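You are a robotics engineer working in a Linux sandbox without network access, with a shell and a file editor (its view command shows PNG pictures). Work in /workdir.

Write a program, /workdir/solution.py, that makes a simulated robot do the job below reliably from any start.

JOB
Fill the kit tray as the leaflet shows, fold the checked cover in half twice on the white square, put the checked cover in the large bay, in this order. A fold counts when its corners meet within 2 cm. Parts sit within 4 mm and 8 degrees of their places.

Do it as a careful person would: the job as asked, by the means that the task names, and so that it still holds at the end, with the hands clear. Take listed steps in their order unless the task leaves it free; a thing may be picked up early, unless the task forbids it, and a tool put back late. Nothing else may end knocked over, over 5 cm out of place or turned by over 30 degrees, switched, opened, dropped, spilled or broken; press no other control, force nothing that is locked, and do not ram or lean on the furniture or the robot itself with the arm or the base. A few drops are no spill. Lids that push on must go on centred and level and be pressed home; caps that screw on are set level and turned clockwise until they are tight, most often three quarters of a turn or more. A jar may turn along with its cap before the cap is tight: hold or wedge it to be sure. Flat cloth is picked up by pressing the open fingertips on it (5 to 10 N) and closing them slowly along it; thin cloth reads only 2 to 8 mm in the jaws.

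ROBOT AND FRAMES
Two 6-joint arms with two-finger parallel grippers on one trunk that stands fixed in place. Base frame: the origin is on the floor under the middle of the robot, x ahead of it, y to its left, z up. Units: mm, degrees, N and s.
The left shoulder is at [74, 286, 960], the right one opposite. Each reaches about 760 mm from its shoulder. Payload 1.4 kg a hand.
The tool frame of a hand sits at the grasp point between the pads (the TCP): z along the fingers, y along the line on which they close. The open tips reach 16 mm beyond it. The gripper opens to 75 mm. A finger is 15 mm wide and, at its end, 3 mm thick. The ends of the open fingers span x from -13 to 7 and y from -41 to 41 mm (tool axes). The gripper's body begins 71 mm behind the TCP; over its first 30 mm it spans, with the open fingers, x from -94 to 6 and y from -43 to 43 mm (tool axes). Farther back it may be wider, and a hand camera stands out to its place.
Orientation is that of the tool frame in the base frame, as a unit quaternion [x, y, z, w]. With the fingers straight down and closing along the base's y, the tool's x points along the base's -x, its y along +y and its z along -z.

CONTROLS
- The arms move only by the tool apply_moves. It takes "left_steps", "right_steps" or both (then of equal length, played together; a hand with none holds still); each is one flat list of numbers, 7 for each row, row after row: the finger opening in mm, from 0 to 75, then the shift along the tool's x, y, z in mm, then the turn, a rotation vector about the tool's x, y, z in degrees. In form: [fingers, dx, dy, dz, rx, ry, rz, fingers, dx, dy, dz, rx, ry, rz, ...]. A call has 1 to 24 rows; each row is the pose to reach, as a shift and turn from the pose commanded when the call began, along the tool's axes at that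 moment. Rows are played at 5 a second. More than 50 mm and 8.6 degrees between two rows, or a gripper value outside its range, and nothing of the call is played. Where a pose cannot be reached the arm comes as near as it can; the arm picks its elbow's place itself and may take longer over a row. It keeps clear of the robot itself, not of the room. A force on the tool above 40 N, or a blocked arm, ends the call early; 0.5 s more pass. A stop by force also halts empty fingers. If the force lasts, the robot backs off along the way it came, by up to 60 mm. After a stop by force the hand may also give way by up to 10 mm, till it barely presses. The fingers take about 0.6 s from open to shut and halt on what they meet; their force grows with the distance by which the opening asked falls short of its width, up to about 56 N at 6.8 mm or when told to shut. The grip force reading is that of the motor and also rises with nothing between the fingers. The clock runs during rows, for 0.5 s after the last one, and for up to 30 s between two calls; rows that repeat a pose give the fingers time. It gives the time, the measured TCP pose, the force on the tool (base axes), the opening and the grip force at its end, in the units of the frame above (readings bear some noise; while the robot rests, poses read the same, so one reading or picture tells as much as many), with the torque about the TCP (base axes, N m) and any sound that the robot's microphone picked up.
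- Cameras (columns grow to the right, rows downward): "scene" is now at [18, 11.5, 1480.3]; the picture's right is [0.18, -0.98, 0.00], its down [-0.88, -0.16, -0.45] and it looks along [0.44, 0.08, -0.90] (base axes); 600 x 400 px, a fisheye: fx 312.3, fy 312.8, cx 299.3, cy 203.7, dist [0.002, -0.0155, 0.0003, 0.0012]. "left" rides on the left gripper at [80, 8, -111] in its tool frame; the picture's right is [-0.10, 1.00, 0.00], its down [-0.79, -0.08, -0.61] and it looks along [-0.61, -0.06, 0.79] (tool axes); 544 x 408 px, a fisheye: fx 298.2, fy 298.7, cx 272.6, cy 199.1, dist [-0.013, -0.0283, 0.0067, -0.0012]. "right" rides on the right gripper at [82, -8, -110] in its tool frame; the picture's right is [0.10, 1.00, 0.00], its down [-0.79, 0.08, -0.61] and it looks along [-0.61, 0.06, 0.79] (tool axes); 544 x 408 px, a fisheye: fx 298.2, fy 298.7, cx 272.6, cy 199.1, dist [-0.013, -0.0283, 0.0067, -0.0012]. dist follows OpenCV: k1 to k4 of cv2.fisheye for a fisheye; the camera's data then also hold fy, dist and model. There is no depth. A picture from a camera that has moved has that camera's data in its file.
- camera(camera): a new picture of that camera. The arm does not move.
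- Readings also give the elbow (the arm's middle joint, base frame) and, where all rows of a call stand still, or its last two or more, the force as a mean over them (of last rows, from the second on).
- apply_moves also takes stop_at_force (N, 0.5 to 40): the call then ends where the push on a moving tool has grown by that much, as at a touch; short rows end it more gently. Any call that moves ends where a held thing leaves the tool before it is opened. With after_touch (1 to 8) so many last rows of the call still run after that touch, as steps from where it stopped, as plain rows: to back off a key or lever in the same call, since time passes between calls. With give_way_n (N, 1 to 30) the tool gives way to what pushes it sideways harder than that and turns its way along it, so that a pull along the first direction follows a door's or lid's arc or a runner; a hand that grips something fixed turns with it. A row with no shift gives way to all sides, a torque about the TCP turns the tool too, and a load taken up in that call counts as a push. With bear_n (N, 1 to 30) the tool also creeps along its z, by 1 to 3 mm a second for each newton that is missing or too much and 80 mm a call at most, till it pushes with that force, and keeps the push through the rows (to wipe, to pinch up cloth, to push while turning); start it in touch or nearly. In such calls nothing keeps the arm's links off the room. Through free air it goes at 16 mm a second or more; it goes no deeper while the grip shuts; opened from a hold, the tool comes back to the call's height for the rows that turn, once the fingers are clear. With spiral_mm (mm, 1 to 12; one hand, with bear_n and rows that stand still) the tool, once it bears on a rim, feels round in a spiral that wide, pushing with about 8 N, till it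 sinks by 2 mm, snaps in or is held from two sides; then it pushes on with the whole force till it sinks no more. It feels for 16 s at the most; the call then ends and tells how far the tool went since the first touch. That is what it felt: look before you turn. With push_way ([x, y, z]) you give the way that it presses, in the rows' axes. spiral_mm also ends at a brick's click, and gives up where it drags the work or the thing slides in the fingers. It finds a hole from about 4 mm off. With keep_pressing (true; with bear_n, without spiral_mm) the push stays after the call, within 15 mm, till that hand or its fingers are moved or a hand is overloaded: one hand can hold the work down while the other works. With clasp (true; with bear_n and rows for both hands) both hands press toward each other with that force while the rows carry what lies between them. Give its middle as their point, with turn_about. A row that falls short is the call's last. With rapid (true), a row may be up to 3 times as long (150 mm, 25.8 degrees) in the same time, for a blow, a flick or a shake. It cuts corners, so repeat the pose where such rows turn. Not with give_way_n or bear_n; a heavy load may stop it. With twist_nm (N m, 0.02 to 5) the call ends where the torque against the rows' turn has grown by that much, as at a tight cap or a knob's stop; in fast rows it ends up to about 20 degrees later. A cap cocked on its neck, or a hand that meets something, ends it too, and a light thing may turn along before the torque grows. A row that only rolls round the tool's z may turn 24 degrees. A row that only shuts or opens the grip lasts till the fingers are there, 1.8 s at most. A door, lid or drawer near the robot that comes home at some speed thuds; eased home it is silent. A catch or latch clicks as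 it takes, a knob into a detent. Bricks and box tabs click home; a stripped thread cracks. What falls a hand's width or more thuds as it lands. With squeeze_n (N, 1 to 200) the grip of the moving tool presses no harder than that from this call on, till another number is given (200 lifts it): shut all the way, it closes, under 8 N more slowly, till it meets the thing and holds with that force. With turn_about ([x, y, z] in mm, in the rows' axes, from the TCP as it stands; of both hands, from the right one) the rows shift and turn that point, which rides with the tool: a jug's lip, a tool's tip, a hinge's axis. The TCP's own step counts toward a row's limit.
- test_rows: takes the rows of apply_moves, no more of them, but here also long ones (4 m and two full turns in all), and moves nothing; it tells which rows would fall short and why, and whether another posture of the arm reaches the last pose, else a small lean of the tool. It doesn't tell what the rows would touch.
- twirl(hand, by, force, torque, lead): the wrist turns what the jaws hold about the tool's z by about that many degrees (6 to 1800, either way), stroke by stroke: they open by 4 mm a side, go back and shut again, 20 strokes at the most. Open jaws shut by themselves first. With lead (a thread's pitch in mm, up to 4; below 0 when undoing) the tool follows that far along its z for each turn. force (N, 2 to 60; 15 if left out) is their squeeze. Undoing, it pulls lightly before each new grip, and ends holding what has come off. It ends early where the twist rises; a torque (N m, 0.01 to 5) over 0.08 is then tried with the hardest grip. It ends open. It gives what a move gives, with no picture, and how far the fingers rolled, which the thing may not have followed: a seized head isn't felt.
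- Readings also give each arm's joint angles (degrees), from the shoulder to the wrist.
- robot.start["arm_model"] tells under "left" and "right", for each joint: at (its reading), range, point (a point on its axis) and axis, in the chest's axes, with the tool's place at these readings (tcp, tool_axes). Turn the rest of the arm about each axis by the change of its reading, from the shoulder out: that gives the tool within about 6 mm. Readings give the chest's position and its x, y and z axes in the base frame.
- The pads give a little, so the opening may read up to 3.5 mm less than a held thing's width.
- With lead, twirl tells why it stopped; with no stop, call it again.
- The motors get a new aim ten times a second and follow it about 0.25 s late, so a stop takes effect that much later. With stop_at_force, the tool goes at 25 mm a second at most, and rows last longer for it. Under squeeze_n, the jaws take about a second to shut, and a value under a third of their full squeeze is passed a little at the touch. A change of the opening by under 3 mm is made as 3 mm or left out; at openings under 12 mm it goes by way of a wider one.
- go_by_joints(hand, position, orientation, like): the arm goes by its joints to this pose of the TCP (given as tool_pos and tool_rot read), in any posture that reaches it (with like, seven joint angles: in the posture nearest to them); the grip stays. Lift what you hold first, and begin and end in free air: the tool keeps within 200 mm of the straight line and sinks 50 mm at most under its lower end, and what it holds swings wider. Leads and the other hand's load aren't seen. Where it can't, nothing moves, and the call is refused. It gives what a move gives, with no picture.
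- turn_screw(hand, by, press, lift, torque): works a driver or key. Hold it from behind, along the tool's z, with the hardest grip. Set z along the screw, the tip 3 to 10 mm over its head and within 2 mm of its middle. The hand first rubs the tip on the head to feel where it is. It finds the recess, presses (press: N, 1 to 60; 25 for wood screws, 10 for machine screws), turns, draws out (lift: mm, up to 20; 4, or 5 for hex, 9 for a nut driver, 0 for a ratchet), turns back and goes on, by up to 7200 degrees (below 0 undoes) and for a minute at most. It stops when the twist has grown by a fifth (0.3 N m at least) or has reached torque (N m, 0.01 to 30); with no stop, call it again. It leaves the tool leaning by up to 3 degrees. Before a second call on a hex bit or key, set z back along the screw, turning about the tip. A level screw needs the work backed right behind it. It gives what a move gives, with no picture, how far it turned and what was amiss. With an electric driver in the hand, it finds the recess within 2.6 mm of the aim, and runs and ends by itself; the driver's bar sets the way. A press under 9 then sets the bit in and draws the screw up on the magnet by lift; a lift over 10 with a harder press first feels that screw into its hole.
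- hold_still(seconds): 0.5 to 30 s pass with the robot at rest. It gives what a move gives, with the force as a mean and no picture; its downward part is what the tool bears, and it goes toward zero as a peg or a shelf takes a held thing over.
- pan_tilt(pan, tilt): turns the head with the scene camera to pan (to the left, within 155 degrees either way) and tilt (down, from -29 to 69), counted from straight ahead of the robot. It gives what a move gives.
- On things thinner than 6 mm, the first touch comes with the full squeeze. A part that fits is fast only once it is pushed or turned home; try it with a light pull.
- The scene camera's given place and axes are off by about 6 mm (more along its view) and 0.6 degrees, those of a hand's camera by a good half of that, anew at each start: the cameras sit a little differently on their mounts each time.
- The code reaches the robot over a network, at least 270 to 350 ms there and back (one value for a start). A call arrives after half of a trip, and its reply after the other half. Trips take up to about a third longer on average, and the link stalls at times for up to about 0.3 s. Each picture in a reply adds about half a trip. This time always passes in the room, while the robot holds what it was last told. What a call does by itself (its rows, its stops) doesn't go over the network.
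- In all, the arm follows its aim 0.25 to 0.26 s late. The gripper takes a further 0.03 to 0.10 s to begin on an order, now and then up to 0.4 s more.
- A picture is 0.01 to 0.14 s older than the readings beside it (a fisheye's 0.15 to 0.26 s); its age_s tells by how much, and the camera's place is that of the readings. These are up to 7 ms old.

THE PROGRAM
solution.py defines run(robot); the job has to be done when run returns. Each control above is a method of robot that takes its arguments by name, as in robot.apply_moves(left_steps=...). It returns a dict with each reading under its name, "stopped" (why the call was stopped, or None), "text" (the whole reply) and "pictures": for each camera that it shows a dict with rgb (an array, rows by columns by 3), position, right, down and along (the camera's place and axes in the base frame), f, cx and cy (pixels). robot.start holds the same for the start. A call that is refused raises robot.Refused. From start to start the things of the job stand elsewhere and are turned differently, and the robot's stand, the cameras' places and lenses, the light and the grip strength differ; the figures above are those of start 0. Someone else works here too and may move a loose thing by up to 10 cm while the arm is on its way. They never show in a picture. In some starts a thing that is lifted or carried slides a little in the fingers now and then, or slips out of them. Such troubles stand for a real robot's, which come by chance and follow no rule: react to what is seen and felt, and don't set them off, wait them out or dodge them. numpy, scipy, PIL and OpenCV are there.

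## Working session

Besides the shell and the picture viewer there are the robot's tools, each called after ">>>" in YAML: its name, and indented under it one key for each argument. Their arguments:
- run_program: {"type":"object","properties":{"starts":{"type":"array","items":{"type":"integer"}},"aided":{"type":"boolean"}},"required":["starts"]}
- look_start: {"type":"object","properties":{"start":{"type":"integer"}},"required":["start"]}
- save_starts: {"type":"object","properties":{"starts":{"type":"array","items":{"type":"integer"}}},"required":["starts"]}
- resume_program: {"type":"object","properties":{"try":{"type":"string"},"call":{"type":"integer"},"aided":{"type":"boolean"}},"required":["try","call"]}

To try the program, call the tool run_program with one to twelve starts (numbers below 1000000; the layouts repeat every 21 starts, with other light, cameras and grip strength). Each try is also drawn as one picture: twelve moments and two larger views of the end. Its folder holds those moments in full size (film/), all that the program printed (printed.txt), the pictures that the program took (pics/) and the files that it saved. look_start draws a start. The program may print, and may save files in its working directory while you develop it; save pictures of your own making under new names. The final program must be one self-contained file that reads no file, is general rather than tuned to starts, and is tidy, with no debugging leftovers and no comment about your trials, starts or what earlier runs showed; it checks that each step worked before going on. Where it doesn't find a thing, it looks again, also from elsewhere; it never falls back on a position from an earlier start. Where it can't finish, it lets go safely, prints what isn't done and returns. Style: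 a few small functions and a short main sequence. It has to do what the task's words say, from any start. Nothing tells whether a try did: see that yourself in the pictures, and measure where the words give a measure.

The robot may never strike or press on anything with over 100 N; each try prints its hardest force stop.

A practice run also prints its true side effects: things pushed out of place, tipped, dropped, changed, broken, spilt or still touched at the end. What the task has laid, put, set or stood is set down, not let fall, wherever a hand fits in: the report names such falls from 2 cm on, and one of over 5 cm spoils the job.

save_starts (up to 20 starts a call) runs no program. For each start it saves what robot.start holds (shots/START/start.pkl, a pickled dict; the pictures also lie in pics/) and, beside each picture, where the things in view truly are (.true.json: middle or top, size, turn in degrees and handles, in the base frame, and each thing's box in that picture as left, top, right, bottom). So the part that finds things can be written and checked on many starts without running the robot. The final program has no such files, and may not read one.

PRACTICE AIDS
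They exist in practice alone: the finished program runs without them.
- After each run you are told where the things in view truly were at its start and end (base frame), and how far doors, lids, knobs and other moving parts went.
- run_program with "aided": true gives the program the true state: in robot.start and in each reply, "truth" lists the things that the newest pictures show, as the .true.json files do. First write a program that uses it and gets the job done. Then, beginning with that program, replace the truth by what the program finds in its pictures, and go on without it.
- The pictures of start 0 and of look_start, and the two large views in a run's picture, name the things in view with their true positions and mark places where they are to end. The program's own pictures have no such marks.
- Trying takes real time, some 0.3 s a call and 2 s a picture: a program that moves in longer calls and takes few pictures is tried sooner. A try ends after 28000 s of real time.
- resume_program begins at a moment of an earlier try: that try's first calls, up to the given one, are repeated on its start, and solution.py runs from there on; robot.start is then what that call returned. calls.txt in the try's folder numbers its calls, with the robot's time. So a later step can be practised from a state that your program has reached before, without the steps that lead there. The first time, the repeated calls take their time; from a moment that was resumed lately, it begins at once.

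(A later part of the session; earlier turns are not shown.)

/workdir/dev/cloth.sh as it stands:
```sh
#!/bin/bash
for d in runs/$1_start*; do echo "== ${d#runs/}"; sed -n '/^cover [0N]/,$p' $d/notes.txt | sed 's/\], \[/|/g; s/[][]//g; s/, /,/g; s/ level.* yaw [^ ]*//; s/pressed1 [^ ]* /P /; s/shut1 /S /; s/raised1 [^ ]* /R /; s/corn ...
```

>>> run_program:
  starts: [65,76,77,79,69,75,63,67,78,71]
  aided: true

```text
start 65: the program ran to its end; ended at 411 s after 197 calls; force stops 0; side effects: none; picture: runs/166_start65/film.png
truly, at the start (base frame, mm): thread spool middle [500.0, -15.0, 768.0], turned 65.0 degrees; thread spool middle [560.0, -70.0, 768.0], turned -77.0 degrees; braid reel middle [584.0, 31.0, 760.0], turned 19.0 degrees; needle tube middle [577.0, 160.0, 769.0], turned 54.0 degrees; button tin middle [470.0, 76.0, 760.0], turned 22.0 degrees; pincushion middle [583.0, -137.0, 763.0], turned 15.0 degrees; checked cover middle [362.0, 318.0, 741.0], its own corners [[232.0, 498.0, 741.0], [184.0, 200.0, 742.0], [483.0, 145.0, 741.0], [531.0, 444.0, 741.0]], 100% lying open; white square top [385.0, 290.0, 740.0], turned -90.0 degrees; large bay top [325.0, -140.0, 745.0], turned -90.0 degrees; kit tray middle [325.0, -75.0, 758.0], turned -90.0 degrees; leaflet middle [738.0, 162.0, 873.0], turned -89.0 degrees
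truly, at the end (base frame, mm): thread spool middle [500.0, -15.0, 768.0], turned 65.0 degrees; thread spool middle [560.0, -70.0, 768.0], turned -77.0 degrees; braid reel middle [584.0, 31.0, 760.0], turned 19.0 degrees; needle tube middle [577.0, 160.0, 769.0], turned 54.0 degrees; button tin middle [470.0, 76.0, 760.0], turned 22.0 degrees; pincushion middle [583.0, -137.0, 763.0], turned 15.0 degrees; checked cover middle [323.0, -142.0, 754.0], its own corners [[394.0, -206.0, 750.0], [386.0, -214.0, 746.0], [387.0, -217.0, 747.0], [394.0, -210.0, 748.0]], 24% lying open; white square top [385.0, 290.0, 740.0], turned -90.0 degrees; large bay top [325.0, -140.0, 745.0], turned -90.0 degrees
=> [[-1, 3], [7, 11], [7, 7]] max 13 top 47 open 0.24 in bay [[68, 75, 1], [-77, 59, 6], [-43, -81, 1], [69, -70, 3]]

start 76: the program ran to its end; ended at 491 s after 229 calls; force stops 0; side effects: none; picture: runs/166_start76/film.png
truly, at the start (base frame, mm): thread spool middle [576.0, -208.0, 768.0], turned 178.0 degrees; thread spool middle [577.0, -469.0, 768.0], turned 55.0 degrees; braid reel middle [551.0, -365.0, 760.0], turned -5.0 degrees; needle tube middle [566.0, -61.0, 769.0], turned 155.0 degrees; button tin middle [493.0, -71.0, 760.0], turned -162.0 degrees; pincushion middle [519.0, -291.0, 763.0], turned -70.0 degrees; checked cover middle [400.0, 197.0, 741.0], its own corners [[204.0, 300.0, 741.0], [294.0, 12.0, 742.0], [586.0, 97.0, 741.0], [495.0, 386.0, 741.0]], 100% lying open; white square top [385.0, 140.0, 740.0], turned -90.0 degrees; large bay top [325.0, -290.0, 745.0], turned -90.0 degrees; kit tray middle [325.0, -225.0, 758.0], turned -90.0 degrees
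truly, at the end (base frame, mm): thread spool middle [576.0, -208.0, 768.0], turned 178.0 degrees; thread spool middle [577.0, -469.0, 768.0], turned 55.0 degrees; braid reel middle [551.0, -365.0, 760.0], turned -5.0 degrees; needle tube middle [566.0, -61.0, 769.0], turned 155.0 degrees; button tin middle [493.0, -71.0, 760.0], turned -162.0 degrees; pincushion middle [519.0, -291.0, 763.0], turned -70.0 degrees; checked cover middle [326.0, -287.0, 751.0], its own corners [[398.0, -353.0, 750.0], [390.0, -360.0, 746.0], [392.0, -362.0, 747.0], [398.0, -361.0, 747.0]], 27% lying open; white square top [385.0, 140.0, 740.0], turned -90.0 degrees; large bay top [325.0, -290.0, 745.0], turned -90.0 degrees; fabric roll middle [330.0, 905.0, 775.0], turned -90.0 degrees; fabric roll middle [405.0, 905.0, 775.0], turned -90.0 degrees; fabric roll middle [480.0, 905.0, 775.0], turned -90.0 degrees
Looking again: the end of the cover is not in the hand.
=> [[-2, 2], [6, 9], [6, 1]] max 11 top 37 open 0.27 in bay [[75, 78, 5], [-66, 72, 15], [-77, -57, 19], [73, -71, 2]]

start 77: the program ran to its end; ended at 470 s after 217 calls; force stops 0; side effects: none; picture: runs/166_start77/film.png
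truly, at the start (base frame, mm): thread spool middle [512.0, -164.0, 768.0], turned 8.0 degrees; thread spool middle [484.0, -247.0, 768.0], turned -179.0 degrees; braid reel middle [485.0, -346.0, 760.0], turned 19.0 degrees; needle tube middle [562.0, 44.0, 769.0], turned 70.0 degrees; button tin middle [489.0, -38.0, 760.0], turned 89.0 degrees; pincushion middle [632.0, -165.0, 763.0], turned -41.0 degrees; checked cover middle [362.0, 239.0, 741.0], its own corners [[199.0, 389.0, 741.0], [212.0, 87.0, 742.0], [516.0, 95.0, 741.0], [502.0, 397.0, 741.0]], 100% lying open; white square top [385.0, 240.0, 740.0], turned -90.0 degrees; large bay top [325.0, -190.0, 745.0], turned -90.0 degrees; kit tray middle [325.0, -125.0, 758.0], turned -90.0 degrees; leaflet middle [737.0, 99.0, 873.0], turned -93.0 degrees
truly, at the end (base frame, mm): thread spool middle [512.0, -164.0, 768.0], turned 8.0 degrees; thread spool middle [484.0, -247.0, 768.0], turned -179.0 degrees; braid reel middle [485.0, -346.0, 760.0], turned 19.0 degrees; needle tube middle [562.0, 44.0, 769.0], turned 70.0 degrees; button tin middle [489.0, -38.0, 760.0], turned 89.0 degrees; pincushion middle [632.0, -165.0, 763.0], turned -41.0 degrees; checked cover middle [323.0, -186.0, 751.0], its own corners [[391.0, -252.0, 750.0], [391.0, -263.0, 746.0], [392.0, -265.0, 747.0], [384.0, -260.0, 749.0]], 26% lying open; white square top [385.0, 240.0, 740.0], turned -90.0 degrees; large bay top [325.0, -190.0, 745.0], turned -90.0 degrees
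=> [[-1, 2], [-1, 13], [-8, 5]] max 13 top 41 open 0.26 in bay [[-67, 68, 15], [-80, -72, 3], [67, -75, 2], [78, 74, 3]]

start 79: the program ran to its end; ended at 394 s after 196 calls; force stops 0; side effects: none; picture: runs/166_start79/film.png
truly, at the start (base frame, mm): thread spool middle [468.0, -37.0, 768.0], turned -177.0 degrees; thread spool middle [509.0, -231.0, 768.0], turned 2.0 degrees; braid reel middle [520.0, -125.0, 760.0], turned 38.0 degrees; needle tube middle [456.0, -121.0, 769.0], turned -6.0 degrees; button tin middle [607.0, -194.0, 760.0], turned -27.0 degrees; pincushion middle [562.0, -27.0, 763.0], turned -43.0 degrees; checked cover middle [371.0, 209.0, 741.0], its own corners [[185.0, 329.0, 741.0], [249.0, 34.0, 742.0], [547.0, 93.0, 741.0], [482.0, 389.0, 741.0]], 100% lying open; white square top [385.0, 190.0, 740.0], turned -90.0 degrees; large bay top [325.0, -240.0, 745.0], turned -90.0 degrees; kit tray middle [325.0, -175.0, 758.0], turned -90.0 degrees; leaflet middle [726.0, 82.0, 873.0], turned -88.0 degrees
truly, at the end (base frame, mm): thread spool middle [468.0, -37.0, 768.0], turned -177.0 degrees; thread spool middle [509.0, -231.0, 768.0], turned 2.0 degrees; braid reel middle [520.0, -125.0, 760.0], turned 38.0 degrees; needle tube middle [456.0, -121.0, 769.0], turned -6.0 degrees; button tin middle [607.0, -194.0, 760.0], turned -27.0 degrees; pincushion middle [562.0, -27.0, 763.0], turned -43.0 degrees; checked cover middle [331.0, -243.0, 752.0], its own corners [[385.0, -319.0, 751.0], [390.0, -325.0, 746.0], [392.0, -327.0, 748.0], [390.0, -324.0, 749.0]], 26% lying open; white square top [385.0, 190.0, 740.0], turned -90.0 degrees; large bay top [325.0, -240.0, 745.0], turned -90.0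 degrees; fabric roll middle [405.0, 955.0, 775.0], turned -90.0 degrees
=> [[-2, 2], [-7, 8], [-2, 3]] max 11 top 44 open 0.26 in bay [[-63, 61, 12], [-64, -77, 16], [67, -87, 3], [86, 62, 1]]

start 69: the program ran to its end; ended at 413 s after 201 calls; force stops 0; side effects: none; picture: runs/166_start69/film.png
truly, at the start (base frame, mm): thread spool middle [559.0, -211.0, 768.0], turned 42.0 degrees; thread spool middle [596.0, -299.0, 768.0], turned 110.0 degrees; braid reel middle [437.0, -420.0, 760.0], turned 155.0 degrees; needle tube middle [599.0, -129.0, 769.0], turned -178.0 degrees; button tin middle [521.0, -84.0, 760.0], turned 73.0 degrees; pincushion middle [697.0, -375.0, 763.0], turned 1.0 degrees; checked cover middle [417.0, 197.0, 741.0], its own corners [[264.0, 358.0, 741.0], [257.0, 56.0, 742.0], [560.0, 42.0, 741.0], [568.0, 345.0, 741.0]], 100% lying open; white square top [435.0, 190.0, 740.0], turned -90.0 degrees; large bay top [375.0, -240.0, 745.0], turned -90.0 degrees; kit tray middle [375.0, -175.0, 758.0], turned -90.0 degrees; leaflet middle [737.0, 124.0, 873.0], turned -95.0 degrees
truly, at the end (base frame, mm): thread spool middle [559.0, -211.0, 768.0], turned 42.0 degrees; thread spool middle [596.0, -299.0, 768.0], turned 110.0 degrees; braid reel middle [437.0, -420.0, 760.0], turned 155.0 degrees; needle tube middle [599.0, -129.0, 769.0], turned -178.0 degrees; button tin middle [521.0, -84.0, 760.0], turned 73.0 degrees; pincushion middle [697.0, -375.0, 763.0], turned 1.0 degrees; checked cover middle [370.0, -233.0, 750.0], its own corners [[434.0, -306.0, 751.0], [428.0, -316.0, 746.0], [429.0, -318.0, 747.0], [426.0, -317.0, 749.0]], 26% lying open; white square top [435.0, 190.0, 740.0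], turned -90.0 degrees; large bay top [375.0, -240.0, 745.0], turned -90.0 degrees; fabric roll middle [380.0, 955.0, 775.0], turned -90.0 degrees
=> [[-1, 2], [5, 12], [-3, 1]] max 14 top 34 open 0.26 in bay [[-65, 78, 1], [-91, -53, 1], [54, -78, 2], [80, 68, 7]]

start 75: the program ran to its end; ended at 416 s after 200 calls; force stops 0; side effects: none; picture: runs/166_start75/film.png
truly, at the start (base frame, mm): thread spool middle [482.0, -73.0, 768.0], turned -90.0 degrees; thread spool middle [503.0, -225.0, 768.0], turned 7.0 degrees; braid reel middle [632.0, -142.0, 760.0], turned -75.0 degrees; needle tube middle [544.0, -22.0, 769.0], turned -77.0 degrees; button tin middle [561.0, 100.0, 760.0], turned -158.0 degrees; pincushion middle [397.0, -339.0, 763.0], turned 174.0 degrees; checked cover middle [375.0, 312.0, 741.0], its own corners [[264.0, 503.0, 741.0], [188.0, 211.0, 742.0], [480.0, 128.0, 741.0], [556.0, 421.0, 741.0]], 100% lying open; white square top [385.0, 290.0, 740.0], turned -90.0 degrees; large bay top [325.0, -140.0, 745.0], turned -90.0 degrees; kit tray middle [325.0, -75.0, 758.0], turned -90.0 degrees; leaflet middle [739.0, 141.0, 873.0], turned -89.0 degrees
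truly, at the end (base frame, mm): thread spool middle [482.0, -73.0, 768.0], turned -90.0 degrees; thread spool middle [503.0, -225.0, 768.0], turned 7.0 degrees; braid reel middle [632.0, -142.0, 760.0], turned -75.0 degrees; needle tube middle [544.0, -22.0, 769.0], turned -77.0 degrees; button tin middle [561.0, 100.0, 760.0], turned -158.0 degrees; pincushion middle [397.0, -339.0, 763.0], turned 174.0 degrees; checked cover middle [318.0, -127.0, 755.0], its own corners [[389.0, -190.0, 752.0], [393.0, -191.0, 746.0], [394.0, -191.0, 748.0], [387.0, -197.0, 749.0]], 23% lying open; white square top [385.0, 290.0, 740.0], turned -90.0 degrees; large bay top [325.0, -140.0, 745.0], turned -90.0 degrees
=> [[-1, 0], [-5, 1], [-7, -6]] max 9 top 40 open 0.23 in bay [[48, 91, 12], [-95, 57, 26], [-64, -53, 12], [69, -51, 3]]

start 63: the program ran to its end; ended at 417 s after 202 calls; force stops 0; side effects: none; picture: runs/166_start63/film.png
truly, at the start (base frame, mm): thread spool middle [560.0, -173.0, 768.0], turned -54.0 degrees; thread spool middle [661.0, -327.0, 768.0], turned 97.0 degrees; braid reel middle [413.0, -484.0, 760.0], turned 20.0 degrees; needle tube middle [553.0, -472.0, 769.0], turned 164.0 degrees; button tin middle [705.0, -253.0, 760.0], turned 84.0 degrees; pincushion middle [580.0, -78.0, 763.0], turned 54.0 degrees; checked cover middle [456.0, 142.0, 741.0], its own corners [[339.0, 331.0, 741.0], [270.0, 37.0, 742.0], [564.0, -39.0, 741.0], [633.0, 256.0, 741.0]], 100% lying open; white square top [435.0, 140.0, 740.0], turned -90.0 degrees; large bay top [375.0, -290.0, 745.0], turned -90.0 degrees; kit tray middle [375.0, -225.0, 758.0], turned -90.0 degrees
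truly, at the end (base frame, mm): thread spool middle [560.0, -173.0, 768.0], turned -54.0 degrees; thread spool middle [661.0, -327.0, 768.0], turned 97.0 degrees; braid reel middle [413.0, -484.0, 760.0], turned 20.0 degrees; needle tube middle [553.0, -472.0, 769.0], turned 164.0 degrees; button tin middle [705.0, -253.0, 760.0], turned 84.0 degrees; pincushion middle [580.0, -78.0, 763.0], turned 54.0 degrees; checked cover middle [375.0, -301.0, 751.0], its own corners [[432.0, -378.0, 750.0], [445.0, -370.0, 746.0], [440.0, -375.0, 747.0], [438.0, -379.0, 748.0]], 26% lying open; white square top [435.0, 140.0, 740.0], turned -90.0 degrees; large bay top [375.0, -290.0, 745.0], turned -90.0 degrees; fabric roll middle [380.0, 905.0, 775.0], turned -90.0 degrees; fabric roll middle [455.0, 905.0, 775.0], turned -90.0 degrees
=> [[5, 5], [-8, -3], [-2, -4]] max 16 top 40 open 0.26 in bay [[-66, 57, 7], [-78, -86, 3], [63, -89, 3], [79, 57, 14]]

start 67: the program ran to its end; ended at 555 s after 245 calls; force stops 0; side effects: none; picture: runs/166_start67/film.png
truly, at the start (base frame, mm): thread spool middle [523.0, -292.0, 768.0], turned -153.0 degrees; thread spool middle [686.0, 64.0, 768.0], turned -165.0 degrees; braid reel middle [451.0, -308.0, 760.0], turned -159.0 degrees; needle tube middle [566.0, 32.0, 769.0], turned 108.0 degrees; button tin middle [634.0, -149.0, 760.0], turned -76.0 degrees; pincushion middle [674.0, -22.0, 763.0], turned -1.0 degrees; checked cover middle [513.0, 308.0, 741.0], its own corners [[335.0, 440.0, 741.0], [380.0, 141.0, 742.0], [681.0, 181.0, 741.0], [636.0, 480.0, 741.0]], 100% lying open; white square top [485.0, 290.0, 740.0], turned -90.0 degrees; large bay top [425.0, -140.0, 745.0],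 turned -90.0 degrees; kit tray middle [425.0, -75.0, 758.0], turned -90.0 degrees
truly, at the end (base frame, mm): thread spool middle [523.0, -292.0, 768.0], turned -153.0 degrees; thread spool middle [686.0, 64.0, 768.0], turned -165.0 degrees; braid reel middle [451.0, -308.0, 760.0], turned -159.0 degrees; needle tube middle [566.0, 32.0, 769.0], turned 108.0 degrees; button tin middle [634.0, -149.0, 760.0], turned -76.0 degrees; pincushion middle [612.0, 8.0, 763.0], turned -2.0 degrees; checked cover middle [430.0, -149.0, 754.0], its own corners [[494.0, -215.0, 752.0], [487.0, -223.0, 746.0], [486.0, -225.0, 747.0], [482.0, -207.0, 749.0]], 24% lying open; white square top [485.0, 290.0, 740.0], turned -90.0 degrees; large bay top [425.0, -140.0, 745.0], turned -90.0 degrees
Looking again: the pincushion is not where it was.
Looking again: the pincushion is not where it was.
Looking again: the pincushion is not where it was.
STOPPED topple the pincushion is not where it was
=> [[1, 2], [8, 10], [-4, 18]] max 19 top 44 open 0.24 in bay [[71, 65, 1], [-71, 43, 13], [-42, -92, 3], [61, -85, 2]]

start 78: the program ran to its end; ended at 496 s after 241 calls; force stops 0; side effects: none; picture: runs/166_start78/film.png
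truly, at the start (base frame, mm): thread spool middle [575.0, 6.0, 768.0], turned -128.0 degrees; thread spool middle [543.0, -182.0, 768.0], turned -87.0 degrees; braid reel middle [477.0, -296.0, 760.0], turned 78.0 degrees; needle tube middle [478.0, -146.0, 769.0], turned -86.0 degrees; button tin middle [474.0, 31.0, 760.0], turned 103.0 degrees; pincushion middle [560.0, -336.0, 763.0], turned -59.0 degrees; checked cover middle [420.0, 261.0, 741.0], its own corners [[296.0, 445.0, 741.0], [239.0, 148.0, 742.0], [535.0, 85.0, 741.0], [593.0, 382.0, 741.0]], 100% lying open; white square top [385.0, 240.0, 740.0], turned -90.0 degrees; large bay top [325.0, -190.0, 745.0], turned -90.0 degrees; kit tray middle [325.0, -125.0, 758.0], turned -90.0 degrees; leaflet middle [729.0, 125.0, 873.0], turned -90.0 degrees
truly, at the end (base frame, mm): thread spool middle [575.0, 6.0, 768.0], turned -128.0 degrees; thread spool middle [543.0, -182.0, 768.0], turned -87.0 degrees; braid reel middle [477.0, -296.0, 760.0], turned 78.0 degrees; needle tube middle [478.0, -146.0, 769.0], turned -86.0 degrees; button tin middle [474.0, 31.0, 760.0], turned 103.0 degrees; pincushion middle [262.0, -58.0, 767.0], turned -18.0 degrees; checked cover middle [325.0, -191.0, 752.0], its own corners [[380.0, -263.0, 751.0], [386.0, -270.0, 746.0], [388.0, -272.0, 748.0], [388.0, -271.0, 749.0]], 27% lying open; white square top [385.0, 240.0, 740.0], turned -90.0 degrees; large bay top [325.0, -190.0, 745.0], turned -90.0 degrees
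=> seated pincushion
=> [[-2, 2], [-8, 9], [0, 1]] max 12 top 45 open 0.27 in bay [[-67, 68, 15], [-83, -74, 1], [63, -82, 3], [79, 66, 3]]

start 71: the program ran to its end; ended at 412 s after 202 calls; force stops 0; side effects: none; picture: runs/166_start71/film.png
truly, at the start (base frame, mm): thread spool middle [484.0, -156.0, 768.0], turned 32.0 degrees; thread spool middle [568.0, -281.0, 768.0], turned 65.0 degrees; braid reel middle [417.0, -347.0, 760.0], turned -97.0 degrees; needle tube middle [513.0, -307.0, 769.0], turned -75.0 degrees; button tin middle [575.0, -174.0, 760.0], turned 42.0 degrees; pincushion middle [527.0, -58.0, 763.0], turned -119.0 degrees; checked cover middle [415.0, 238.0, 741.0], its own corners [[231.0, 361.0, 741.0], [291.0, 65.0, 742.0], [589.0, 120.0, 741.0], [529.0, 416.0, 741.0]], 100% lying open; white square top [385.0, 240.0, 740.0], turned -90.0 degrees; large bay top [325.0, -190.0, 745.0], turned -90.0 degrees; kit tray middle [325.0, -125.0, 758.0], turned -90.0 degrees
truly, at the end (base frame, mm): thread spool middle [484.0, -156.0, 768.0], turned 32.0 degrees; thread spool middle [568.0, -281.0, 768.0], turned 65.0 degrees; braid reel middle [417.0, -347.0, 760.0], turned -97.0 degrees; needle tube middle [513.0, -307.0, 769.0], turned -75.0 degrees; button tin middle [575.0, -174.0, 760.0], turned 42.0 degrees; pincushion middle [527.0, -58.0, 763.0], turned -119.0 degrees; checked cover middle [317.0, -192.0, 751.0], its own corners [[379.0, -266.0, 750.0], [390.0, -265.0, 746.0], [390.0, -269.0, 747.0], [373.0, -269.0, 749.0]], 28% lying open; white square top [385.0, 240.0, 740.0], turned -90.0 degrees; large bay top [325.0, -190.0, 745.0], turned -90.0 degrees
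=> [[0, 4], [-11, 3], [-17, 0]] max 18 top 40 open 0.28 in bay [[-76, 68, 26], [-81, -66, 11], [65, -79, 2], [74, 67, 11]]
```

```bash
cd /workdir; dev/cloth.sh 166 | uniq | cut -c1-400 | grep -v '^ *$'; for s in 67 78; do sed -n '1,/^cover [0N]/p' runs/166_start$s/notes.txt | cut -c1-600; done
```

```text
== 166_start63
cover 0 305,312 0.91 18,1 cost 0.4 r-8.0 l6.0 l0.0 l-10.5 l0.5 r4.0 up1 17.0,45.0 3,3 S 2.3,2.7 off 6,3 R off 6,1 
cover 1 150,308 0.89 -70,24 2,4|-4,4  strip@117gathered -12 w37 mouth room 0.0 aside 4 ahead 2 shut2 2.9 under 0.00 span 5 over k-tip 56,-20,7|62,-20,-4|65,-14,-12 
cover 2 152,158 0.87 -73,28 -4,4|-7,-8|-1,-5 max 13 top 32 
pinch off -0.2 w 8.3 -4,3|-4,-7|1,-5 max 11 low3 -2,4|-3,-6|2,-4 max 11 w 7.9 along 74,34 peek3 -2,4|-3,-6|1,-4 max 11 k2-tip 36,-27,15 held3 2,6|-3,-3|2,-2 max 14 shut3 3.6 hang3 5,2|-6,-2|-1,1 max 13 tilt3 28 laid3 4,3|-5,0|0,0 max 13 
=> 5,5|-8,-3|-2,-4 max 16 top 40
== 166_start65
cover 0 306,310 0.92 -25,27 cost 2.4 r-5.5 l5.0 l0.5 l-6.0 l-2.0 r6.5 up1 16.7,45.0 3,2 S 2.2,2.0 off 5,0 R off 3,-2 
cover 1 148,306 0.89 -15,24 3,5|-4,4  strip@113gathered -11 w36 mouth room 0.0 aside 4 ahead -1 shut2 2.4 under 0.00 span 5 over k-tip 57,-19,-1|61,-18,-7|62,-19,-12 
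cover 2 154,156 0.89 -16,30 -4,3|0,1|2,1 max 7 top 32 
pinch off 3.4 w 2.6 -4,3|5,5|7,4 max 11 low3 -3,3|5,6|7,5 max 10 w 2.6 along 71,33 peek3 -4,3|8,7|9,6 max 13 k2-tip 39,-16,9 held3 -5,2|6,9|6,6 max 13 shut3 4.0 hang3 1,1|8,10|8,6 max 13 tilt3 28 laid3 -3,0|8,9|8,4 max 14 
=> -1,3|7,11|7,7 max 13 top 47
== 166_start67
cover 0 305,313 0.91 24,16 cost inf 
cover 0 307,312 0.92 -52,-26 cost 3.0 r-6.5 l4.5 l1.5 l8.5 l-1.0 r0.5 up1 17.2,44.7 4,5 S 2.1,1.9 off 2,-3 R off 0,-3 
cover 1 151,308 0.90 -88,21 4,3|-6,3  strip@160gathered -12 w37 mouth room 0.0 aside 4 ahead 2 shut2 2.7 under 0.00 span 5 over k-tip 62,-15,-3|53,-2,-10|65,-16,-12 
cover 2 154,156 0.91 -87,28 -7,2|3,4|-10,14 max 17 top 35 
pinch off 3.7 w 2.5 -3,3|10,10|-6,16 max 17 low3 -2,3|10,9|-5,16 max 17 w 2.5 along 75,30 peek3 -2,3|11,9|-4,17 max 17 k2-tip 37,-29,17 held3 0,2|9,9|-6,14 max 17 shut3 4.0 hang3 3,2|7,11|6,11 max 18 tilt3 28 laid3 2,1|10,9|0,9 max 17 
=> 1,2|8,10|-4,18 max 19 top 44
== 166_start69
cover 0 307,311 0.91 -20,7 cost 1.0 r-5.0 l4.0 l1.0 l-9.5 l-0.5 r3.0 up1 16.8,45.0 4,2 S 2.0,2.0 off 5,-1 R off 2,-2 
cover 1 149,305 0.89 -71,-8 3,3|-6,2  strip@119gathered -12 w38 mouth room 0.0 aside 4 ahead -2 shut2 2.2 under 0.00 span 5 over k-tip 60,-10,-7|58,-19,-10|65,-14,-11 
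cover 2 153,158 0.87 -75,22 -6,0|1,6|-2,-5 max 12 top 29 
pinch off 1.7 w 4.5 -7,0|10,13|4,-1 max 22 low3 -6,0|5,11|1,-2 max 16 w 3.8 along 72,32 peek3 -7,0|4,11|-1,-2 max 16 k2-tip 31,-19,12 held3 -4,1|2,9|-2,-1 max 12 shut3 4.0 hang3 -1,-1|3,7|-4,0 max 12 tilt3 28 laid3 -2,1|5,8|-3,1 max 13 
=> -1,2|5,12|-3,1 max 14 top 34
== 166_start71
cover 0 305,310 0.91 27,-4 cost 2.3 r-6.5 l5.0 l-1.5 l-6.0 l1.0 r6.0 up1 17.0,44.9 3,1 S 2.1,2.1 off 4,2 R off 2,-1 
cover 1 147,306 0.88 -16,23 2,4|-4,4  strip@118gathered -14 w37 mouth room 0.0 aside 4 ahead 0 shut2 3.4 under 0.00 span 5 over k-tip 58,-20,9|62,-18,-5|66,-13,-13 
cover 2 152,155 0.86 -14,30 -4,4|-7,-9|-2,-5 max 14 top 32 
pinch off 2.2 w 2.9 -4,4|0,-6|1,-4 max 11 low3 -4,3|-7,-8|-9,-7 max 12 w 2.7 along 68,35 peek3 -4,3|-12,-9|-16,-8 max 18 k2-tip 38,-20,14 held3 -3,3|-9,-5|-16,-5 max 18 shut3 4.0 hang3 1,1|-12,-5|-15,-8 max 19 tilt3 28 laid3 -1,2|-13,-1|-18,-2 max 18 
=> 0,4|-11,3|-17,0 max 18 top 40
== 166_start75
cover 0 307,312 0.92 -11,20 cost 2.2 r-6.5 l6.0 l-1.0 l-8.0 l-0.5 r7.5 up1 17.3,45.0 3,2 S 2.2,2.0 off 5,0 R off 3,-2 
cover 1 148,309 0.89 -24,-4 4,3|-4,3  strip@117gathered -15 w37 mouth room 0.0 aside 12 ahead 1 shut2 3.0 under 0.00 span 5 over k-tip 53,10,29|59,-23,7|63,-13,-13 
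cover 2 154,156 0.89 -25,34 -4,1|-1,-10|-1,-13 max 20 top 27 
pinch off -0.2 w 2.9 -4,1|-9,-17|3,-13 max 23 low3 -4,1|-9,-17|-1,-14 max 20 w 2.7 along 78,26 peek3 -4,1|-10,-18|-3,-14 max 21 k2-tip 39,1,-1 held3 -3,0|-6,-9|-4,-11 max 18 shut3 3.9 hang3 1,0|-14,-5|-11,-6 max 17 tilt3 28 laid3 -1,-1|-11,-1|-9,-3 max 17 
=> -1,0|-5,1|-7,-6 max 9 top 40
== 166_start76
cover 0 305,314 0.91 13,55 cost 0.8 r-2.0 l5.0 l0.5 l-8.0 l0.0 r-0.5 up1 16.5,45.0 5,4 S 1.9,2.4 off 0,-2 R off -2,-2 
cover 1 150,303 0.90 -20,22 2,4|-4,3  strip@116gathered -14 w36 mouth room 0.0 aside 5 ahead -3 shut2 1.6 Looking again: the end of the cover is not in the hand.
cover 1 149,303 0.89 -25,25 -1,2|-5,3  strip@145gathered -15 w36 mouth room 0.0 aside 4 ahead -7 shut2 2.4 under 0.00 span 5 over k-tip 58,-17,-2|63,-17,-12|68,-11,-12 
cover 2 149,158 0.89 -17,26 -5,1|1,0|-3,-5 max 12 top 34 
pinch off -3.2 w 1.5 -5,0|6,4|6,-3 max 12 low3 -6,0|5,5|6,-2 max 12 w 1.5 along 78,29 peek3 -6,1|6,5|6,-2 max 13 k2-tip 47,-13,7 held3 -5,-1|7,7|7,0 max 14 shut3 4.0 hang3 -3,-3|4,9|5,4 max 14 tilt3 28 laid3 -5,-1|7,7|7,0 max 15 
=> -2,2|6,9|6,1 max 11 top 37
== 166_start77
cover 0 306,312 0.92 -24,-2 cost 1.1 r-5.5 l3.5 l3.0 l-3.5 l1.0 l-7.0 l-1.0 r6.5 up1 18.9,45.1 3,5 S 2.6,2.2 off 8,1 R off 4,1 
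cover 1 150,306 0.89 -21,23 4,4|-5,4  strip@132gathered -13 w36 mouth room 0.0 aside 2 ahead -1 shut2 2.2 under 0.00 span 5 over k-tip 56,-17,-4|58,-22,-7|60,-23,-14 
cover 2 151,157 0.91 -16,27 -6,1|3,7|5,1 max 12 top 31 
pinch off 5.6 w 3.2 -6,1|8,13|5,4 max 19 low3 -6,1|2,12|-1,3 max 14 w 2.9 along 70,28 peek3 -5,1|1,12|-5,2 max 13 k2-tip 38,-14,12 held3 -3,2|0,12|-7,2 max 13 shut3 3.8 hang3 1,0|4,10|-5,1 max 14 tilt3 28 laid3 -1,0|3,10|-6,2 max 13 
=> -1,2|-1,13|-8,5 max 13 top 41
== 166_start78
cover 0 304,310 0.92 33,19 cost 1.7 r-6.0 l5.0 l-0.5 l-6.5 l-2.0 r2.0 up1 16.9,45.2 4,5 S 2.2,2.0 off 3,1 R off 1,-1 
cover 1 150,307 0.90 -19,21 -1,4|-4,3  strip@157gathered -14 w36 mouth room 0.0 aside 19 ahead 1 shut2 2.3 under 0.00 span 5 over k-tip 47,-19,14|58,-24,6|61,-25,-13 
cover 2 153,155 0.90 -13,22 -5,1|-8,2|0,-2 max 9 top 35 
pinch off 0.8 w 4.1 -5,0|-6,3|2,-1 max 9 low3 -5,0|-5,3|2,0 max 8 w 2.5 along 73,31 peek3 -5,1|-4,4|3,0 max 9 k2-tip 40,-24,14 held3 -3,2|-6,5|3,2 max 10 shut3 4.0 hang3 0,-1|-4,2|2,2 max 11 tilt3 28 laid3 -2,0|-5,5|3,2 max 10 
=> -2,2|-8,9|0,1 max 12 top 45
== 166_start79
cover 0 304,312 0.91 -16,17 cost 0.7 r-6.5 l4.5 l0.5 l7.0 l1.0 r0.5 up1 17.3,45.1 5,2 S 2.2,1.9 off 2,-1 R off 1,-1 
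cover 1 147,309 0.89 -19,22 0,5|-4,4  strip@116gathered -14 w36 mouth room 0.0 aside 19 ahead 2 shut2 2.6 under 0.00 span 5 over k-tip 48,-18,16|57,-20,1|62,-21,-12 
cover 2 153,154 0.89 -12,27 -4,2|-5,2|-1,0 max 7 top 37 
pinch off -0.7 w 6.2 -5,2|-4,2|-1,1 max 6 low3 -5,2|-4,2|0,1 max 6 w 6.0 along 72,33 peek3 -5,2|-3,3|0,1 max 6 k2-tip 39,-27,16 held3 -4,1|-5,4|0,3 max 6 shut3 4.1 hang3 0,-2|-3,1|1,2 max 7 tilt3 28 laid3 -2,0|-4,4|1,2 max 7 
=> -2,2|-7,8|-2,3 max 11 top 44
{'topple': 'pincushion', 'topple2': 0}

 [ready@55]
survey [668, -27, 740] 0.0 0.0 1.0 [('pincushion', [670, -27, 763])] 
pincushion cost 9.9 r [52, 40, 40]
pincushion cost 6.7 l [36, -30, -50] spot pincushion 0.19Looking again: the pincushion is not where it was.
 fits [('0.43', [606, 5, 740], 0), ('0.31', [641, -7, 764], 160)]
survey [606, 5, 740] 0.0 0.0 1.0 [('pincushion', [608, 3, 763])] 
pincushion cost 6.1 l [36, -30, -50] spot pincushion 0.21Looking again: the pincushion is not where it was.
 fits [('0.43', [607, 4, 740], 0), ('0.31', [641, -7, 764], 160)]
survey [607, 4, 740] 0.0 0.0 1.0 [('pincushion', [608, 3, 763])] 
pincushion cost 6.1 l [36, -30, -50] spot pincushion 0.21Looking again: the pincushion is not where it was.
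 fits [('0.44', [606, 5, 740], 0), ('0.32', [641, -7, 764], 160)]
survey [606, 5, 740] 0.0 0.0 1.0 [('pincushion', [608, 3, 763])] 
pincushion cost 6.1 l [36, -30, -50] spot pincushion 0.22
STOPPED topple the pincushion is not where it was

cover 0 [305, 313] 0.91 [24, 16] cost inf 
{'topple': 'pincushion', 'topple2': 0}

 [ready@57]
survey [563, -335, 740] 0.0 0.0 1.0 [('pincushion', [561, -334, 763])] 
pincushion cost 3.4 r [8, 0, 40] close 0.76 110 [-4, 1, 8] | -2 -2 67 | 0 0 15 | 2 2 3 home 1 745 chk 0.40 [0, 0, 0] 38
survey [262, -57, 745] 0.0 0.0 1.0 [('pincushion', [263, -56, 767])] 
=> seated pincushion

cover 0 [304, 310] 0.92 [33, 19] cost 1.7 r-6.0 l5.0 l-0.5 l-6.5 l-2.0 r2.0 up1 [16.9, 45.2] [4, 5] shut1 [2.2, 2.0] off [3, 1] raised1 [2.2, 2.0] off [1, -1] 
```

```bash
cd /workdir && cat src/c_parts.py; ls runs/166_start67/pics | head -70 | tail -30 | tr '\n' ' '; for s in 79 65 77; do echo; echo $s; awk '{printf "%s%s ", $1,substr($4,1,1)}' runs/165_start$s/calls.txt | tr ' ' '\n' | tail -75 | tr '\n' ' '; done
```

```text
# ---------------------------------------------------------------- finding the parts

def tinted(view, hue, width, least):
    """How much each pixel has this hue, and at least this strength of it; the table's red sets the white balance."""
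    table = table_red(view)
    red, blue = view.red - np.median(view.red[table]) + 0.39, view.blue - np.median(view.blue[table]) - 0.055
    off = wrap(np.degrees(np.arctan2(blue, red)) - hue) / width
    return (np.exp(-off ** 4) * np.clip((np.hypot(red, blue) - least) / 0.12, 0, 1) * (view.light > 35)).astype(np.float32)


def ring(radius, height, degrees):
    return [(radius * np.cos(a), radius * np.sin(a), height) for a in np.radians(degrees)]


def toward(view, feet, ups):
    """Axes for parts that stand on feet: z along ups, x toward the camera."""
    across = unit(np.cross(ups, view.p - feet))
    return np.stack(np.broadcast_arrays(np.cross(across, ups), across, ups), -1)


class Band:
    """A stretch of one colour on a part. mix weighs red, green and blue so that it is lighter than all around it."""

    def __init__(self, tint, mix, profile, topped=True):
        self.tint, self.mix, self.topped = tint, np.array(mix, np.float32), topped
        self.surface = np.array([ring(radius, height, range(0, 360, 5)) for height, radius in profile]).reshape(-1, 3)
        (low, wide), (high, narrow) = profile[0], profile[-1]
        levels = [(z, np.interp(z, *np.transpose(profile))) for z in np.linspace(low + 2.5, high - 2.5, 4)]
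        self.side = [point for z, radius in levels for point in ring(radius, z, (-55, 0, 55))]
        self.outside = [point for z, radius in levels for point in ring(radius + 4, z, (-90, 90))]
        self.outside += ring(wide + 2, low - 2, (-40, -15, 15, 40))

    def outline(self, view, foot, axes):
        """The band's edges, in the part's own axes."""
        hull = self.surface[cv2.convexHull(view.project(self.surface @ axes.T + foot).astype(np.float32),
                                           returnPoints=False)[:, 0]]
        edges = np.concatenate([straight(a, b, unit((a + b) / 2 - hull.mean(0)), 3.0)[::1 + (norm(b - a) < 6)]
                                for a, b in zip(hull, np.roll(hull, -1, 0))])
        if self.topped:
            return edges
        high, radius = self.surface[-1, 2], norm(self.surface[-1, :2])
        near = circle((0, 0, high), radius, n=72)[np.r_[-14:15]]
        near[:, 2] = near[:, 0] + 0.2 * UP
        return np.concatenate([edges[edges[:, 0, 2] < high - 2], near])


class Part:
    """A round part. It belongs at seat in the tray, where it is guided from the height entry down."""

    def __init__(self, name, radius, height, seat, entry, grip, bands, labelled=False, reversible=False):
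        self.name, self.radius, self.height, self.entry, self.grip, self.bands = name, radius, height, entry, grip, bands
        self.seat = np.array([*seat, FLOOR])
        self.labelled, self.reversible, self.lettering = labelled, reversible, None
        self.foot, self.up, self.seated, self.fallen = None, UP, False, False

    def post(self):
        top = self.foot + self.height * self.up
        return *self.foot[:2], *top[:2], self.radius, max(self.foot[2], top[2]) - TABLE + self.radius * norm(self.up[:2])

    def shape(self, foot, up):
        """Points round the part's foot and top."""
        side = unit(np.cross(up, [0.3, 0.1, 0.01]))
        rims = [ring(self.radius + 1, height, range(0, 360, 30)) for height in (0, self.height)]
        return np.reshape(rims, (-1, 3)) @ np.array([side, np.cross(up, side), up]) + foot

    def match(self, view, feet, ups=UP, usable=1.0):
        """How well the part's colours fit the picture, from 0 to 1, if it stands on each of feet."""
        axes = toward(view, feet, ups).swapaxes(-1, -2)

        def share(likeness, points):
            return sample(blur(likeness * usable, 0.6), view.project(feet[:, None] + np.array(points) @ axes)).mean(1)
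        bands = [(band, tinted(view, *band.tint)) for band in self.bands if band.tint]
        sides = np.mean([share(likeness, band.side) - share(likeness, band.outside) for band, likeness in bands], 0)
        top = share(np.maximum(bands[0][1], white(view)), ring(0.5 * self.radius, self.height - 5, range(30, 360, 60)))
        beyond = share(bands[0][1], ring(self.radius + 4, self.height + 3, (140, 180, 220)))
        return sides * (0.5 + 0.5 * top - 0.3 * beyond)

    def fit(self, view, foot, up, ways, spans=(7, 5, 3, 2, 2)):
        """Fit the part's edges. ways holds shifts and turns as big as they may be. Gives foot, up and the count that fit."""
        axes = toward(view, foot, up)
        outlines = [band.outline(view, foot, axes) for band in self.bands]
        shades = [(view.soft @ band.mix / 100, len(outline)) for band, outline in zip(self.bands, outlines)]
        edges, ways = (np.concatenate(outlines) - self.grip * UP) @ axes.T, np.array(ways, float)

        def model(x):
            return view.own(edges @ turn(x @ ways[:, 3:]).T + foot + self.grip * up + x @ ways[:, :3])
        x, good, _ = fit_outline(view, shades, model, np.ones(len(ways)), spans, view.clear)
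        leant = turn(x @ ways[:, 3:]) @ up
        return foot + x @ ways[:, :3] + self.grip * (up - leant), leant, good.sum()

    def fit_resting(self, view, feet, up, depths):
        """The best fit of the part, standing or lying, near one of feet or so much farther from the camera."""
        starts = [foot + depth * unit(foot + self.grip * up - view.p) for foot in feet for depth in depths]
        fits = [self.fit(view, start, up, np.diag([4, 4, 2, 0.3, 0.3, 6 * lying(up)])) for start in starts]
        foot, leant, count = max(fits, key=lambda fit: fit[2] - norm(fit[0] - feet[0]))
        return foot, unit(leant * [1, 1, 0]) if lying(up) else UP, count

    def sideways(self, view, ground, usable):
        """Feet and ups of the part as it might lie on its side where the ground shows most of its colour."""
        middles, ups = ground + self.radius * UP, about(2, np.arange(0, 360, 10))[..., 0]
        likeness = sample(blur(tinted(view, *self.bands[0].tint) * usable, 3), view.project(middles[None]))[0]
        middles = middles[likeness.argsort()[-250:]]
        return (middles[:, None] - self.height / 2 * ups).reshape(-1, 3), np.tile(ups, (len(middles), 1))


def lying(up):
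    return up[2] < 0.5


def covered(view, points):
    """The pixels behind the convex shape that the points span."""
    hull = cv2.convexHull(view.project(points).astype(np.int32))
    return cv2.fillConvexPoly(np.zeros(view.light.shape, np.uint8), hull, 1) > 0


def patch(middle, reach, step):
    """A level grid of points round middle."""
    offsets = np.arange(-reach, reach + 0.01, step)
    return middle + np.stack(np.meshgrid(offsets, offsets, [0], indexing='ij'), -1).reshape(-1, 3)


def read_label(view, top):
    """The heading along which the lettering on the tin's lid runs."""
    rows, columns = np.mgrid[-24:25, -68:69] / 4
    green = np.log(view.rgb[..., 1] + 10)

    def label(degrees):
        return sample(green, view.project(top + np.stack([columns, -rows, 0 * rows], -1) @ about(2, degrees).T))
    word = cv2.putText(np.zeros((32, 122), np.float32), 'BUTTONS', (0, 26), cv2.FONT_HERSHEY_SIMPLEX, 1, 1, 3)
    word = blur(cv2.resize(word, (112, 24)), 1.5)
    axis = max(range(180), key=lambda degrees: label(degrees).mean())
    return min((axis, axis - 180), key=lambda d: cv2.matchTemplate(label(d)[6:-6], word, cv2.TM_CCOEFF_NORMED).min())


def spool(name, hue, mix, radius, height, seat):
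    return Part(name, radius, height, seat, PEG_TOP, height - 14,
                [Band((hue, 22, 0.1), mix, [(2.5, radius - 1), (height - 4.5, radius - 1)], topped=False),
                 Band(None, mix, [(height - 0.01, radius - 2.3), (height, radius - 2.3)])], reversible=True)


def kit():
    """The parts, in the order of the leaflet's steps."""
    dome = [(27, 22.9), (31, 23.3), (35, 22.3), (38.7, 20), (42.5, 15), (44.5, 8)]
    return [spool('pink spool', 30, (0.5, -2, 1.5), 17, 56, PEGS[0]),
            spool('teal spool', 172, (-1.5, 0.75, 0.75), 17, 56, PEGS[1]),
            Part('needle tube', 11.3, 58, CUPS[0][0], CUP_TOP, 42,
                 [Band((235, 25, 0.15), (-1, 1.3, -0.3), [(0, 11.15), (56, 11.15), (57.5, 9.7)])], reversible=True),
            spool('braid reel', 276, (0.1, 0.9, -1), 25, 40, PEGS[2]),
            Part('pincushion', 24, 45, CUPS[1][0], CUP_TOP, 24,
                 [Band((-7, 22, 0.48), (0.1, -0.8, 0.1), dome),
                  Band((303, 20, 0.15), (-0.6, 2, -1.4), [(0, 24), (26, 24), (27, 23)], topped=False)]),
            Part('button tin', 22, 40, CUPS[2][0], CUP_TOP, 28,
                 [Band((64, 20, 0.15), (-0.3, -0.7, 1), [(29, 22), (39, 22), (40, 21)])], labelled=True)]
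058_left.json 058_left.png 062_left.json 062_left.png 065_left.json 065_left.png 069_scene.json 069_scene.png 070_scene.json 070_scene.png 071_scene.json 071_scene.png 073_scene.json 073_scene.png 074_scene.json 074_scene.png 075_scene.json 075_scene.png 077_right.json 077_right.png 083_left.json 083_left.png 085_scene.json 085_scene.png 086_scene.json 086_scene.png 090_left.json 090_left.png 094_scene.json 094_scene.png 
79
413a 414a 415a 416a 417a 418c 419a 420c 421a 422a 423a 424a 425a 426a 427a 428a 429a 430a 431a 432a 433a 434c 435a 436a 437a 438a 439a 440a 441a 442c 443a 444c 445c 446a 447a 448a 449a 450a 451c 452c 453a 454c 455a 456a 457a 458a 459a 460a 461a 462a 463a 464c 465a 466a 467a 468a 469a 470a 471a 472a 473a 474c 475a 476a 477a 478a 479a 480a 481a 482a 483a 484a 485c 486g 487g 
65
448a 449a 450a 451a 452a 453a 454a 455a 456a 457c 458a 459a 460c 461a 462a 463a 464a 465a 466a 467a 468a 469a 470c 471a 472a 473a 474a 475a 476a 477a 478c 479a 480c 481c 482a 483a 484a 485a 486a 487c 488c 489a 490c 491a 492a 493a 494a 495a 496a 497a 498a 499c 500a 501a 502a 503a 504a 505a 506a 507a 508a 509c 510a 511a 512a 513a 514a 515a 516a 517a 518a 519a 520c 521g 522g 
77
376a 377a 378a 379a 380a 381a 382a 383a 384c 385a 386c 387a 388a 389a 390a 391a 392a 393a 394a 395a 396a 397c 398a 399a 400a 401a 402a 403a 404a 405c 406a 407c 408c 409a 410a 411a 412a 413a 414c 415c 416a 417c 418a 419a 420a 421a 422a 423a 424a 425a 426a 427c 428a 429a 430a 431a 432a 433a 434a 435a 436a 437c 438a 439a 440a 441a 442a 443a 444a 445a 446a 447a 448c 449g 450g 
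```

```bash
cd /workdir && sed -n 1,75p src/b_vision.py; cat dev/lib.py | head -50
```

```text
# ---------------------------------------------------------------- pictures

class View:
    """A fisheye picture and the pose (p, r) of its camera. red and blue are logs of their ratio to green.

    clear marks the pixels that neither the picture's border nor the camera's own gripper spoils."""

    def __init__(self, picture):
        self.rgb = np.asarray(picture['rgb'], np.float32)
        self.p = np.array(picture['position'], float)
        self.r = Rotation.from_matrix(np.array([picture[k] for k in ('right', 'down', 'along')]).T).as_matrix()
        self.focal = np.array([picture['f'], picture['fy']])
        self.centre = np.array([picture['cx'], picture['cy']])
        self.dist = np.array(picture['dist'])
        self.soft = cv2.GaussianBlur(self.rgb, (0, 0), 0.7)
        red, green, blue = np.moveaxis(np.log(self.soft + 6), 2, 0)
        self.red, self.blue, self.light = red - green, blue - green, self.soft.max(2)
        self.clear = np.pad(np.ones(np.subtract(green.shape, 6), bool), 3)

    def stretch(self, angle):
        s, k = angle * angle, self.dist
        return 1 + s * (k[0] + s * (k[1] + s * (k[2] + s * k[3])))

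    def pixels(self, points):
        """Where points in the camera's own axes show."""
        off = np.hypot(points[..., 0], points[..., 1]) + 1e-9
        angle = np.minimum(np.arctan2(off, points[..., 2]), 1.4)
        return points[..., :2] * (angle * self.stretch(angle) / off)[..., None] * self.focal + self.centre

    def own(self, points):
        return (np.asarray(points, float) - self.p) @ self.r

    def project(self, points):
        return self.pixels(self.own(points))

    def rays(self, pixels):
        m = (np.asarray(pixels, float) - self.centre) / self.focal
        angle = off = norm(m) + 1e-9
        for _ in range(6):
            angle = off / self.stretch(angle)
        return np.concatenate([m * (np.sin(angle) / off)[..., None], np.cos(angle)[..., None]], -1) @ self.r.T

    def on_level(self, pixels, height):
        rays = self.rays(pixels)
        return self.p + rays * ((TABLE + height - self.p[2]) / rays[..., 2])[..., None]


def sample(image, pixels):
    """The image at the pixels; zero outside it."""
    flat = pixels.astype(np.float32).reshape(-1, pixels.shape[-2], 2)
    return cv2.remap(image, flat, None, cv2.INTER_LINEAR).reshape(pixels.shape[:-1] + image.shape[2:])


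def blur(image, sigma):
    return cv2.GaussianBlur(image.astype(np.float32), (0, 0), sigma)


def disc(radius):
    return cv2.getStructuringElement(cv2.MORPH_ELLIPSE, (2 * radius + 1, 2 * radius + 1))


def grow(mask, radius):
    return cv2.dilate(mask.astype(np.uint8), disc(radius)) > 0


def shrink(mask, radius):
    return cv2.erode(mask.astype(np.uint8), disc(radius)) > 0


def dark(view):
    """The robot's own dark grey, and the black corners of the picture."""
    rgb = blur(view.rgb, 1.2)
    top = rgb.max(2)
import glob,pickle,sys,time,json
for _f in sorted(glob.glob('/workdir/src/[a-y]_*.py')): exec(compile(open(_f).read(),_f,'exec'))
np.set_printoptions(precision=2,suppress=True,linewidth=200)
def NOTE(*a,**k): pass
def load(run):
    import glob
    return pickle.load(open((glob.glob(f'/workdir/runs/{run}/log.pkl') or glob.glob(f'/workdir/runs/{run}*/log.pkl'))[0],'rb'))
def draw(view,pts,col=(0,255,0),im=None,k=2):
    if im is None: im=cv2.resize(view.rgb.astype(np.uint8)[...,::-1],None,fx=k,fy=k,interpolation=cv2.INTER_CUBIC)
    for u in np.reshape(pts,(-1,2)): cv2.circle(im,tuple(int(round(c)) for c in ((u+.5)*k-.5)*4),3,col,-1,cv2.LINE_AA,2)
    return im
def sheet(ims,cols,fn='/workdir/m.png',flip=False):
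    ims=[np.ascontiguousarray(i[::-1,::-1]) if flip else i for i in ims]
    while len(ims)%cols: ims.append(np.zeros_like(ims[0]))
    cv2.imwrite(fn,np.vstack([np.hstack(ims[i:i+cols]) for i in range(0,len(ims),cols)]))
def picture(run,name):
    d=json.load(open(f'/workdir/runs/{run}/pics/{name}.json')); d['rgb']=cv2.imread(f'/workdir/runs/{run}/pics/{name}.png')[...,::-1].copy(); return d
class FakeRobot:
    def __init__(s): s.start=pickle.load(open('/workdir/shots/0/start.pkl','rb'))
class FakePart:
    def __init__(s,xy,r,h): s.a=(*xy,*xy,r,h)
    def post(s): return s.a
def fake(s,filled=True):
    from layouts import layout
    Ly=layout(s); rb=FakeRobot(); b=Bench(rb)
    b.square=np.array([*[t for t in Ly if t['name']=='white square'][0]['top'][:2],0.]); b.tray=b.square+[-60,-365,0]
    lf=[t for t in Ly if t['name']=='leaflet']; b.leaflet=np.array([*lf[0]['centre'][:2],lf[0]['yaw']+90]) if lf else b.square+[330,-90,0]
    if filled: 
        for p in b.parts: p.foot=b.seat(p)
    arms=[Arm(rb,x,b) for x in('left','right')]
    for A in arms: A.errors=A.errors*0
    return b,arms,np.array([t for t in Ly if t['name']=='checked cover'][0]['own_corners']),Ly
def state(run,name):
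    S=pickle.load(open(f'/workdir/runs/{run}/state_{name}.pkl','rb')); rb=FakeRobot()
    b=Bench(rb); b.__dict__.update(S['bench']); b.parts=kit()
    for p,v in zip(b.parts,S['parts']): p.foot,p.up,p.lettering=v
    for p,v in zip(b.parts,S['seated']): p.seated=v
    for d in S['arms']:
        A=Arm.__new__(Arm); A.__dict__.update(d); A.robot,A.bench=rb,b; b.arms.append(A)
    return b
```

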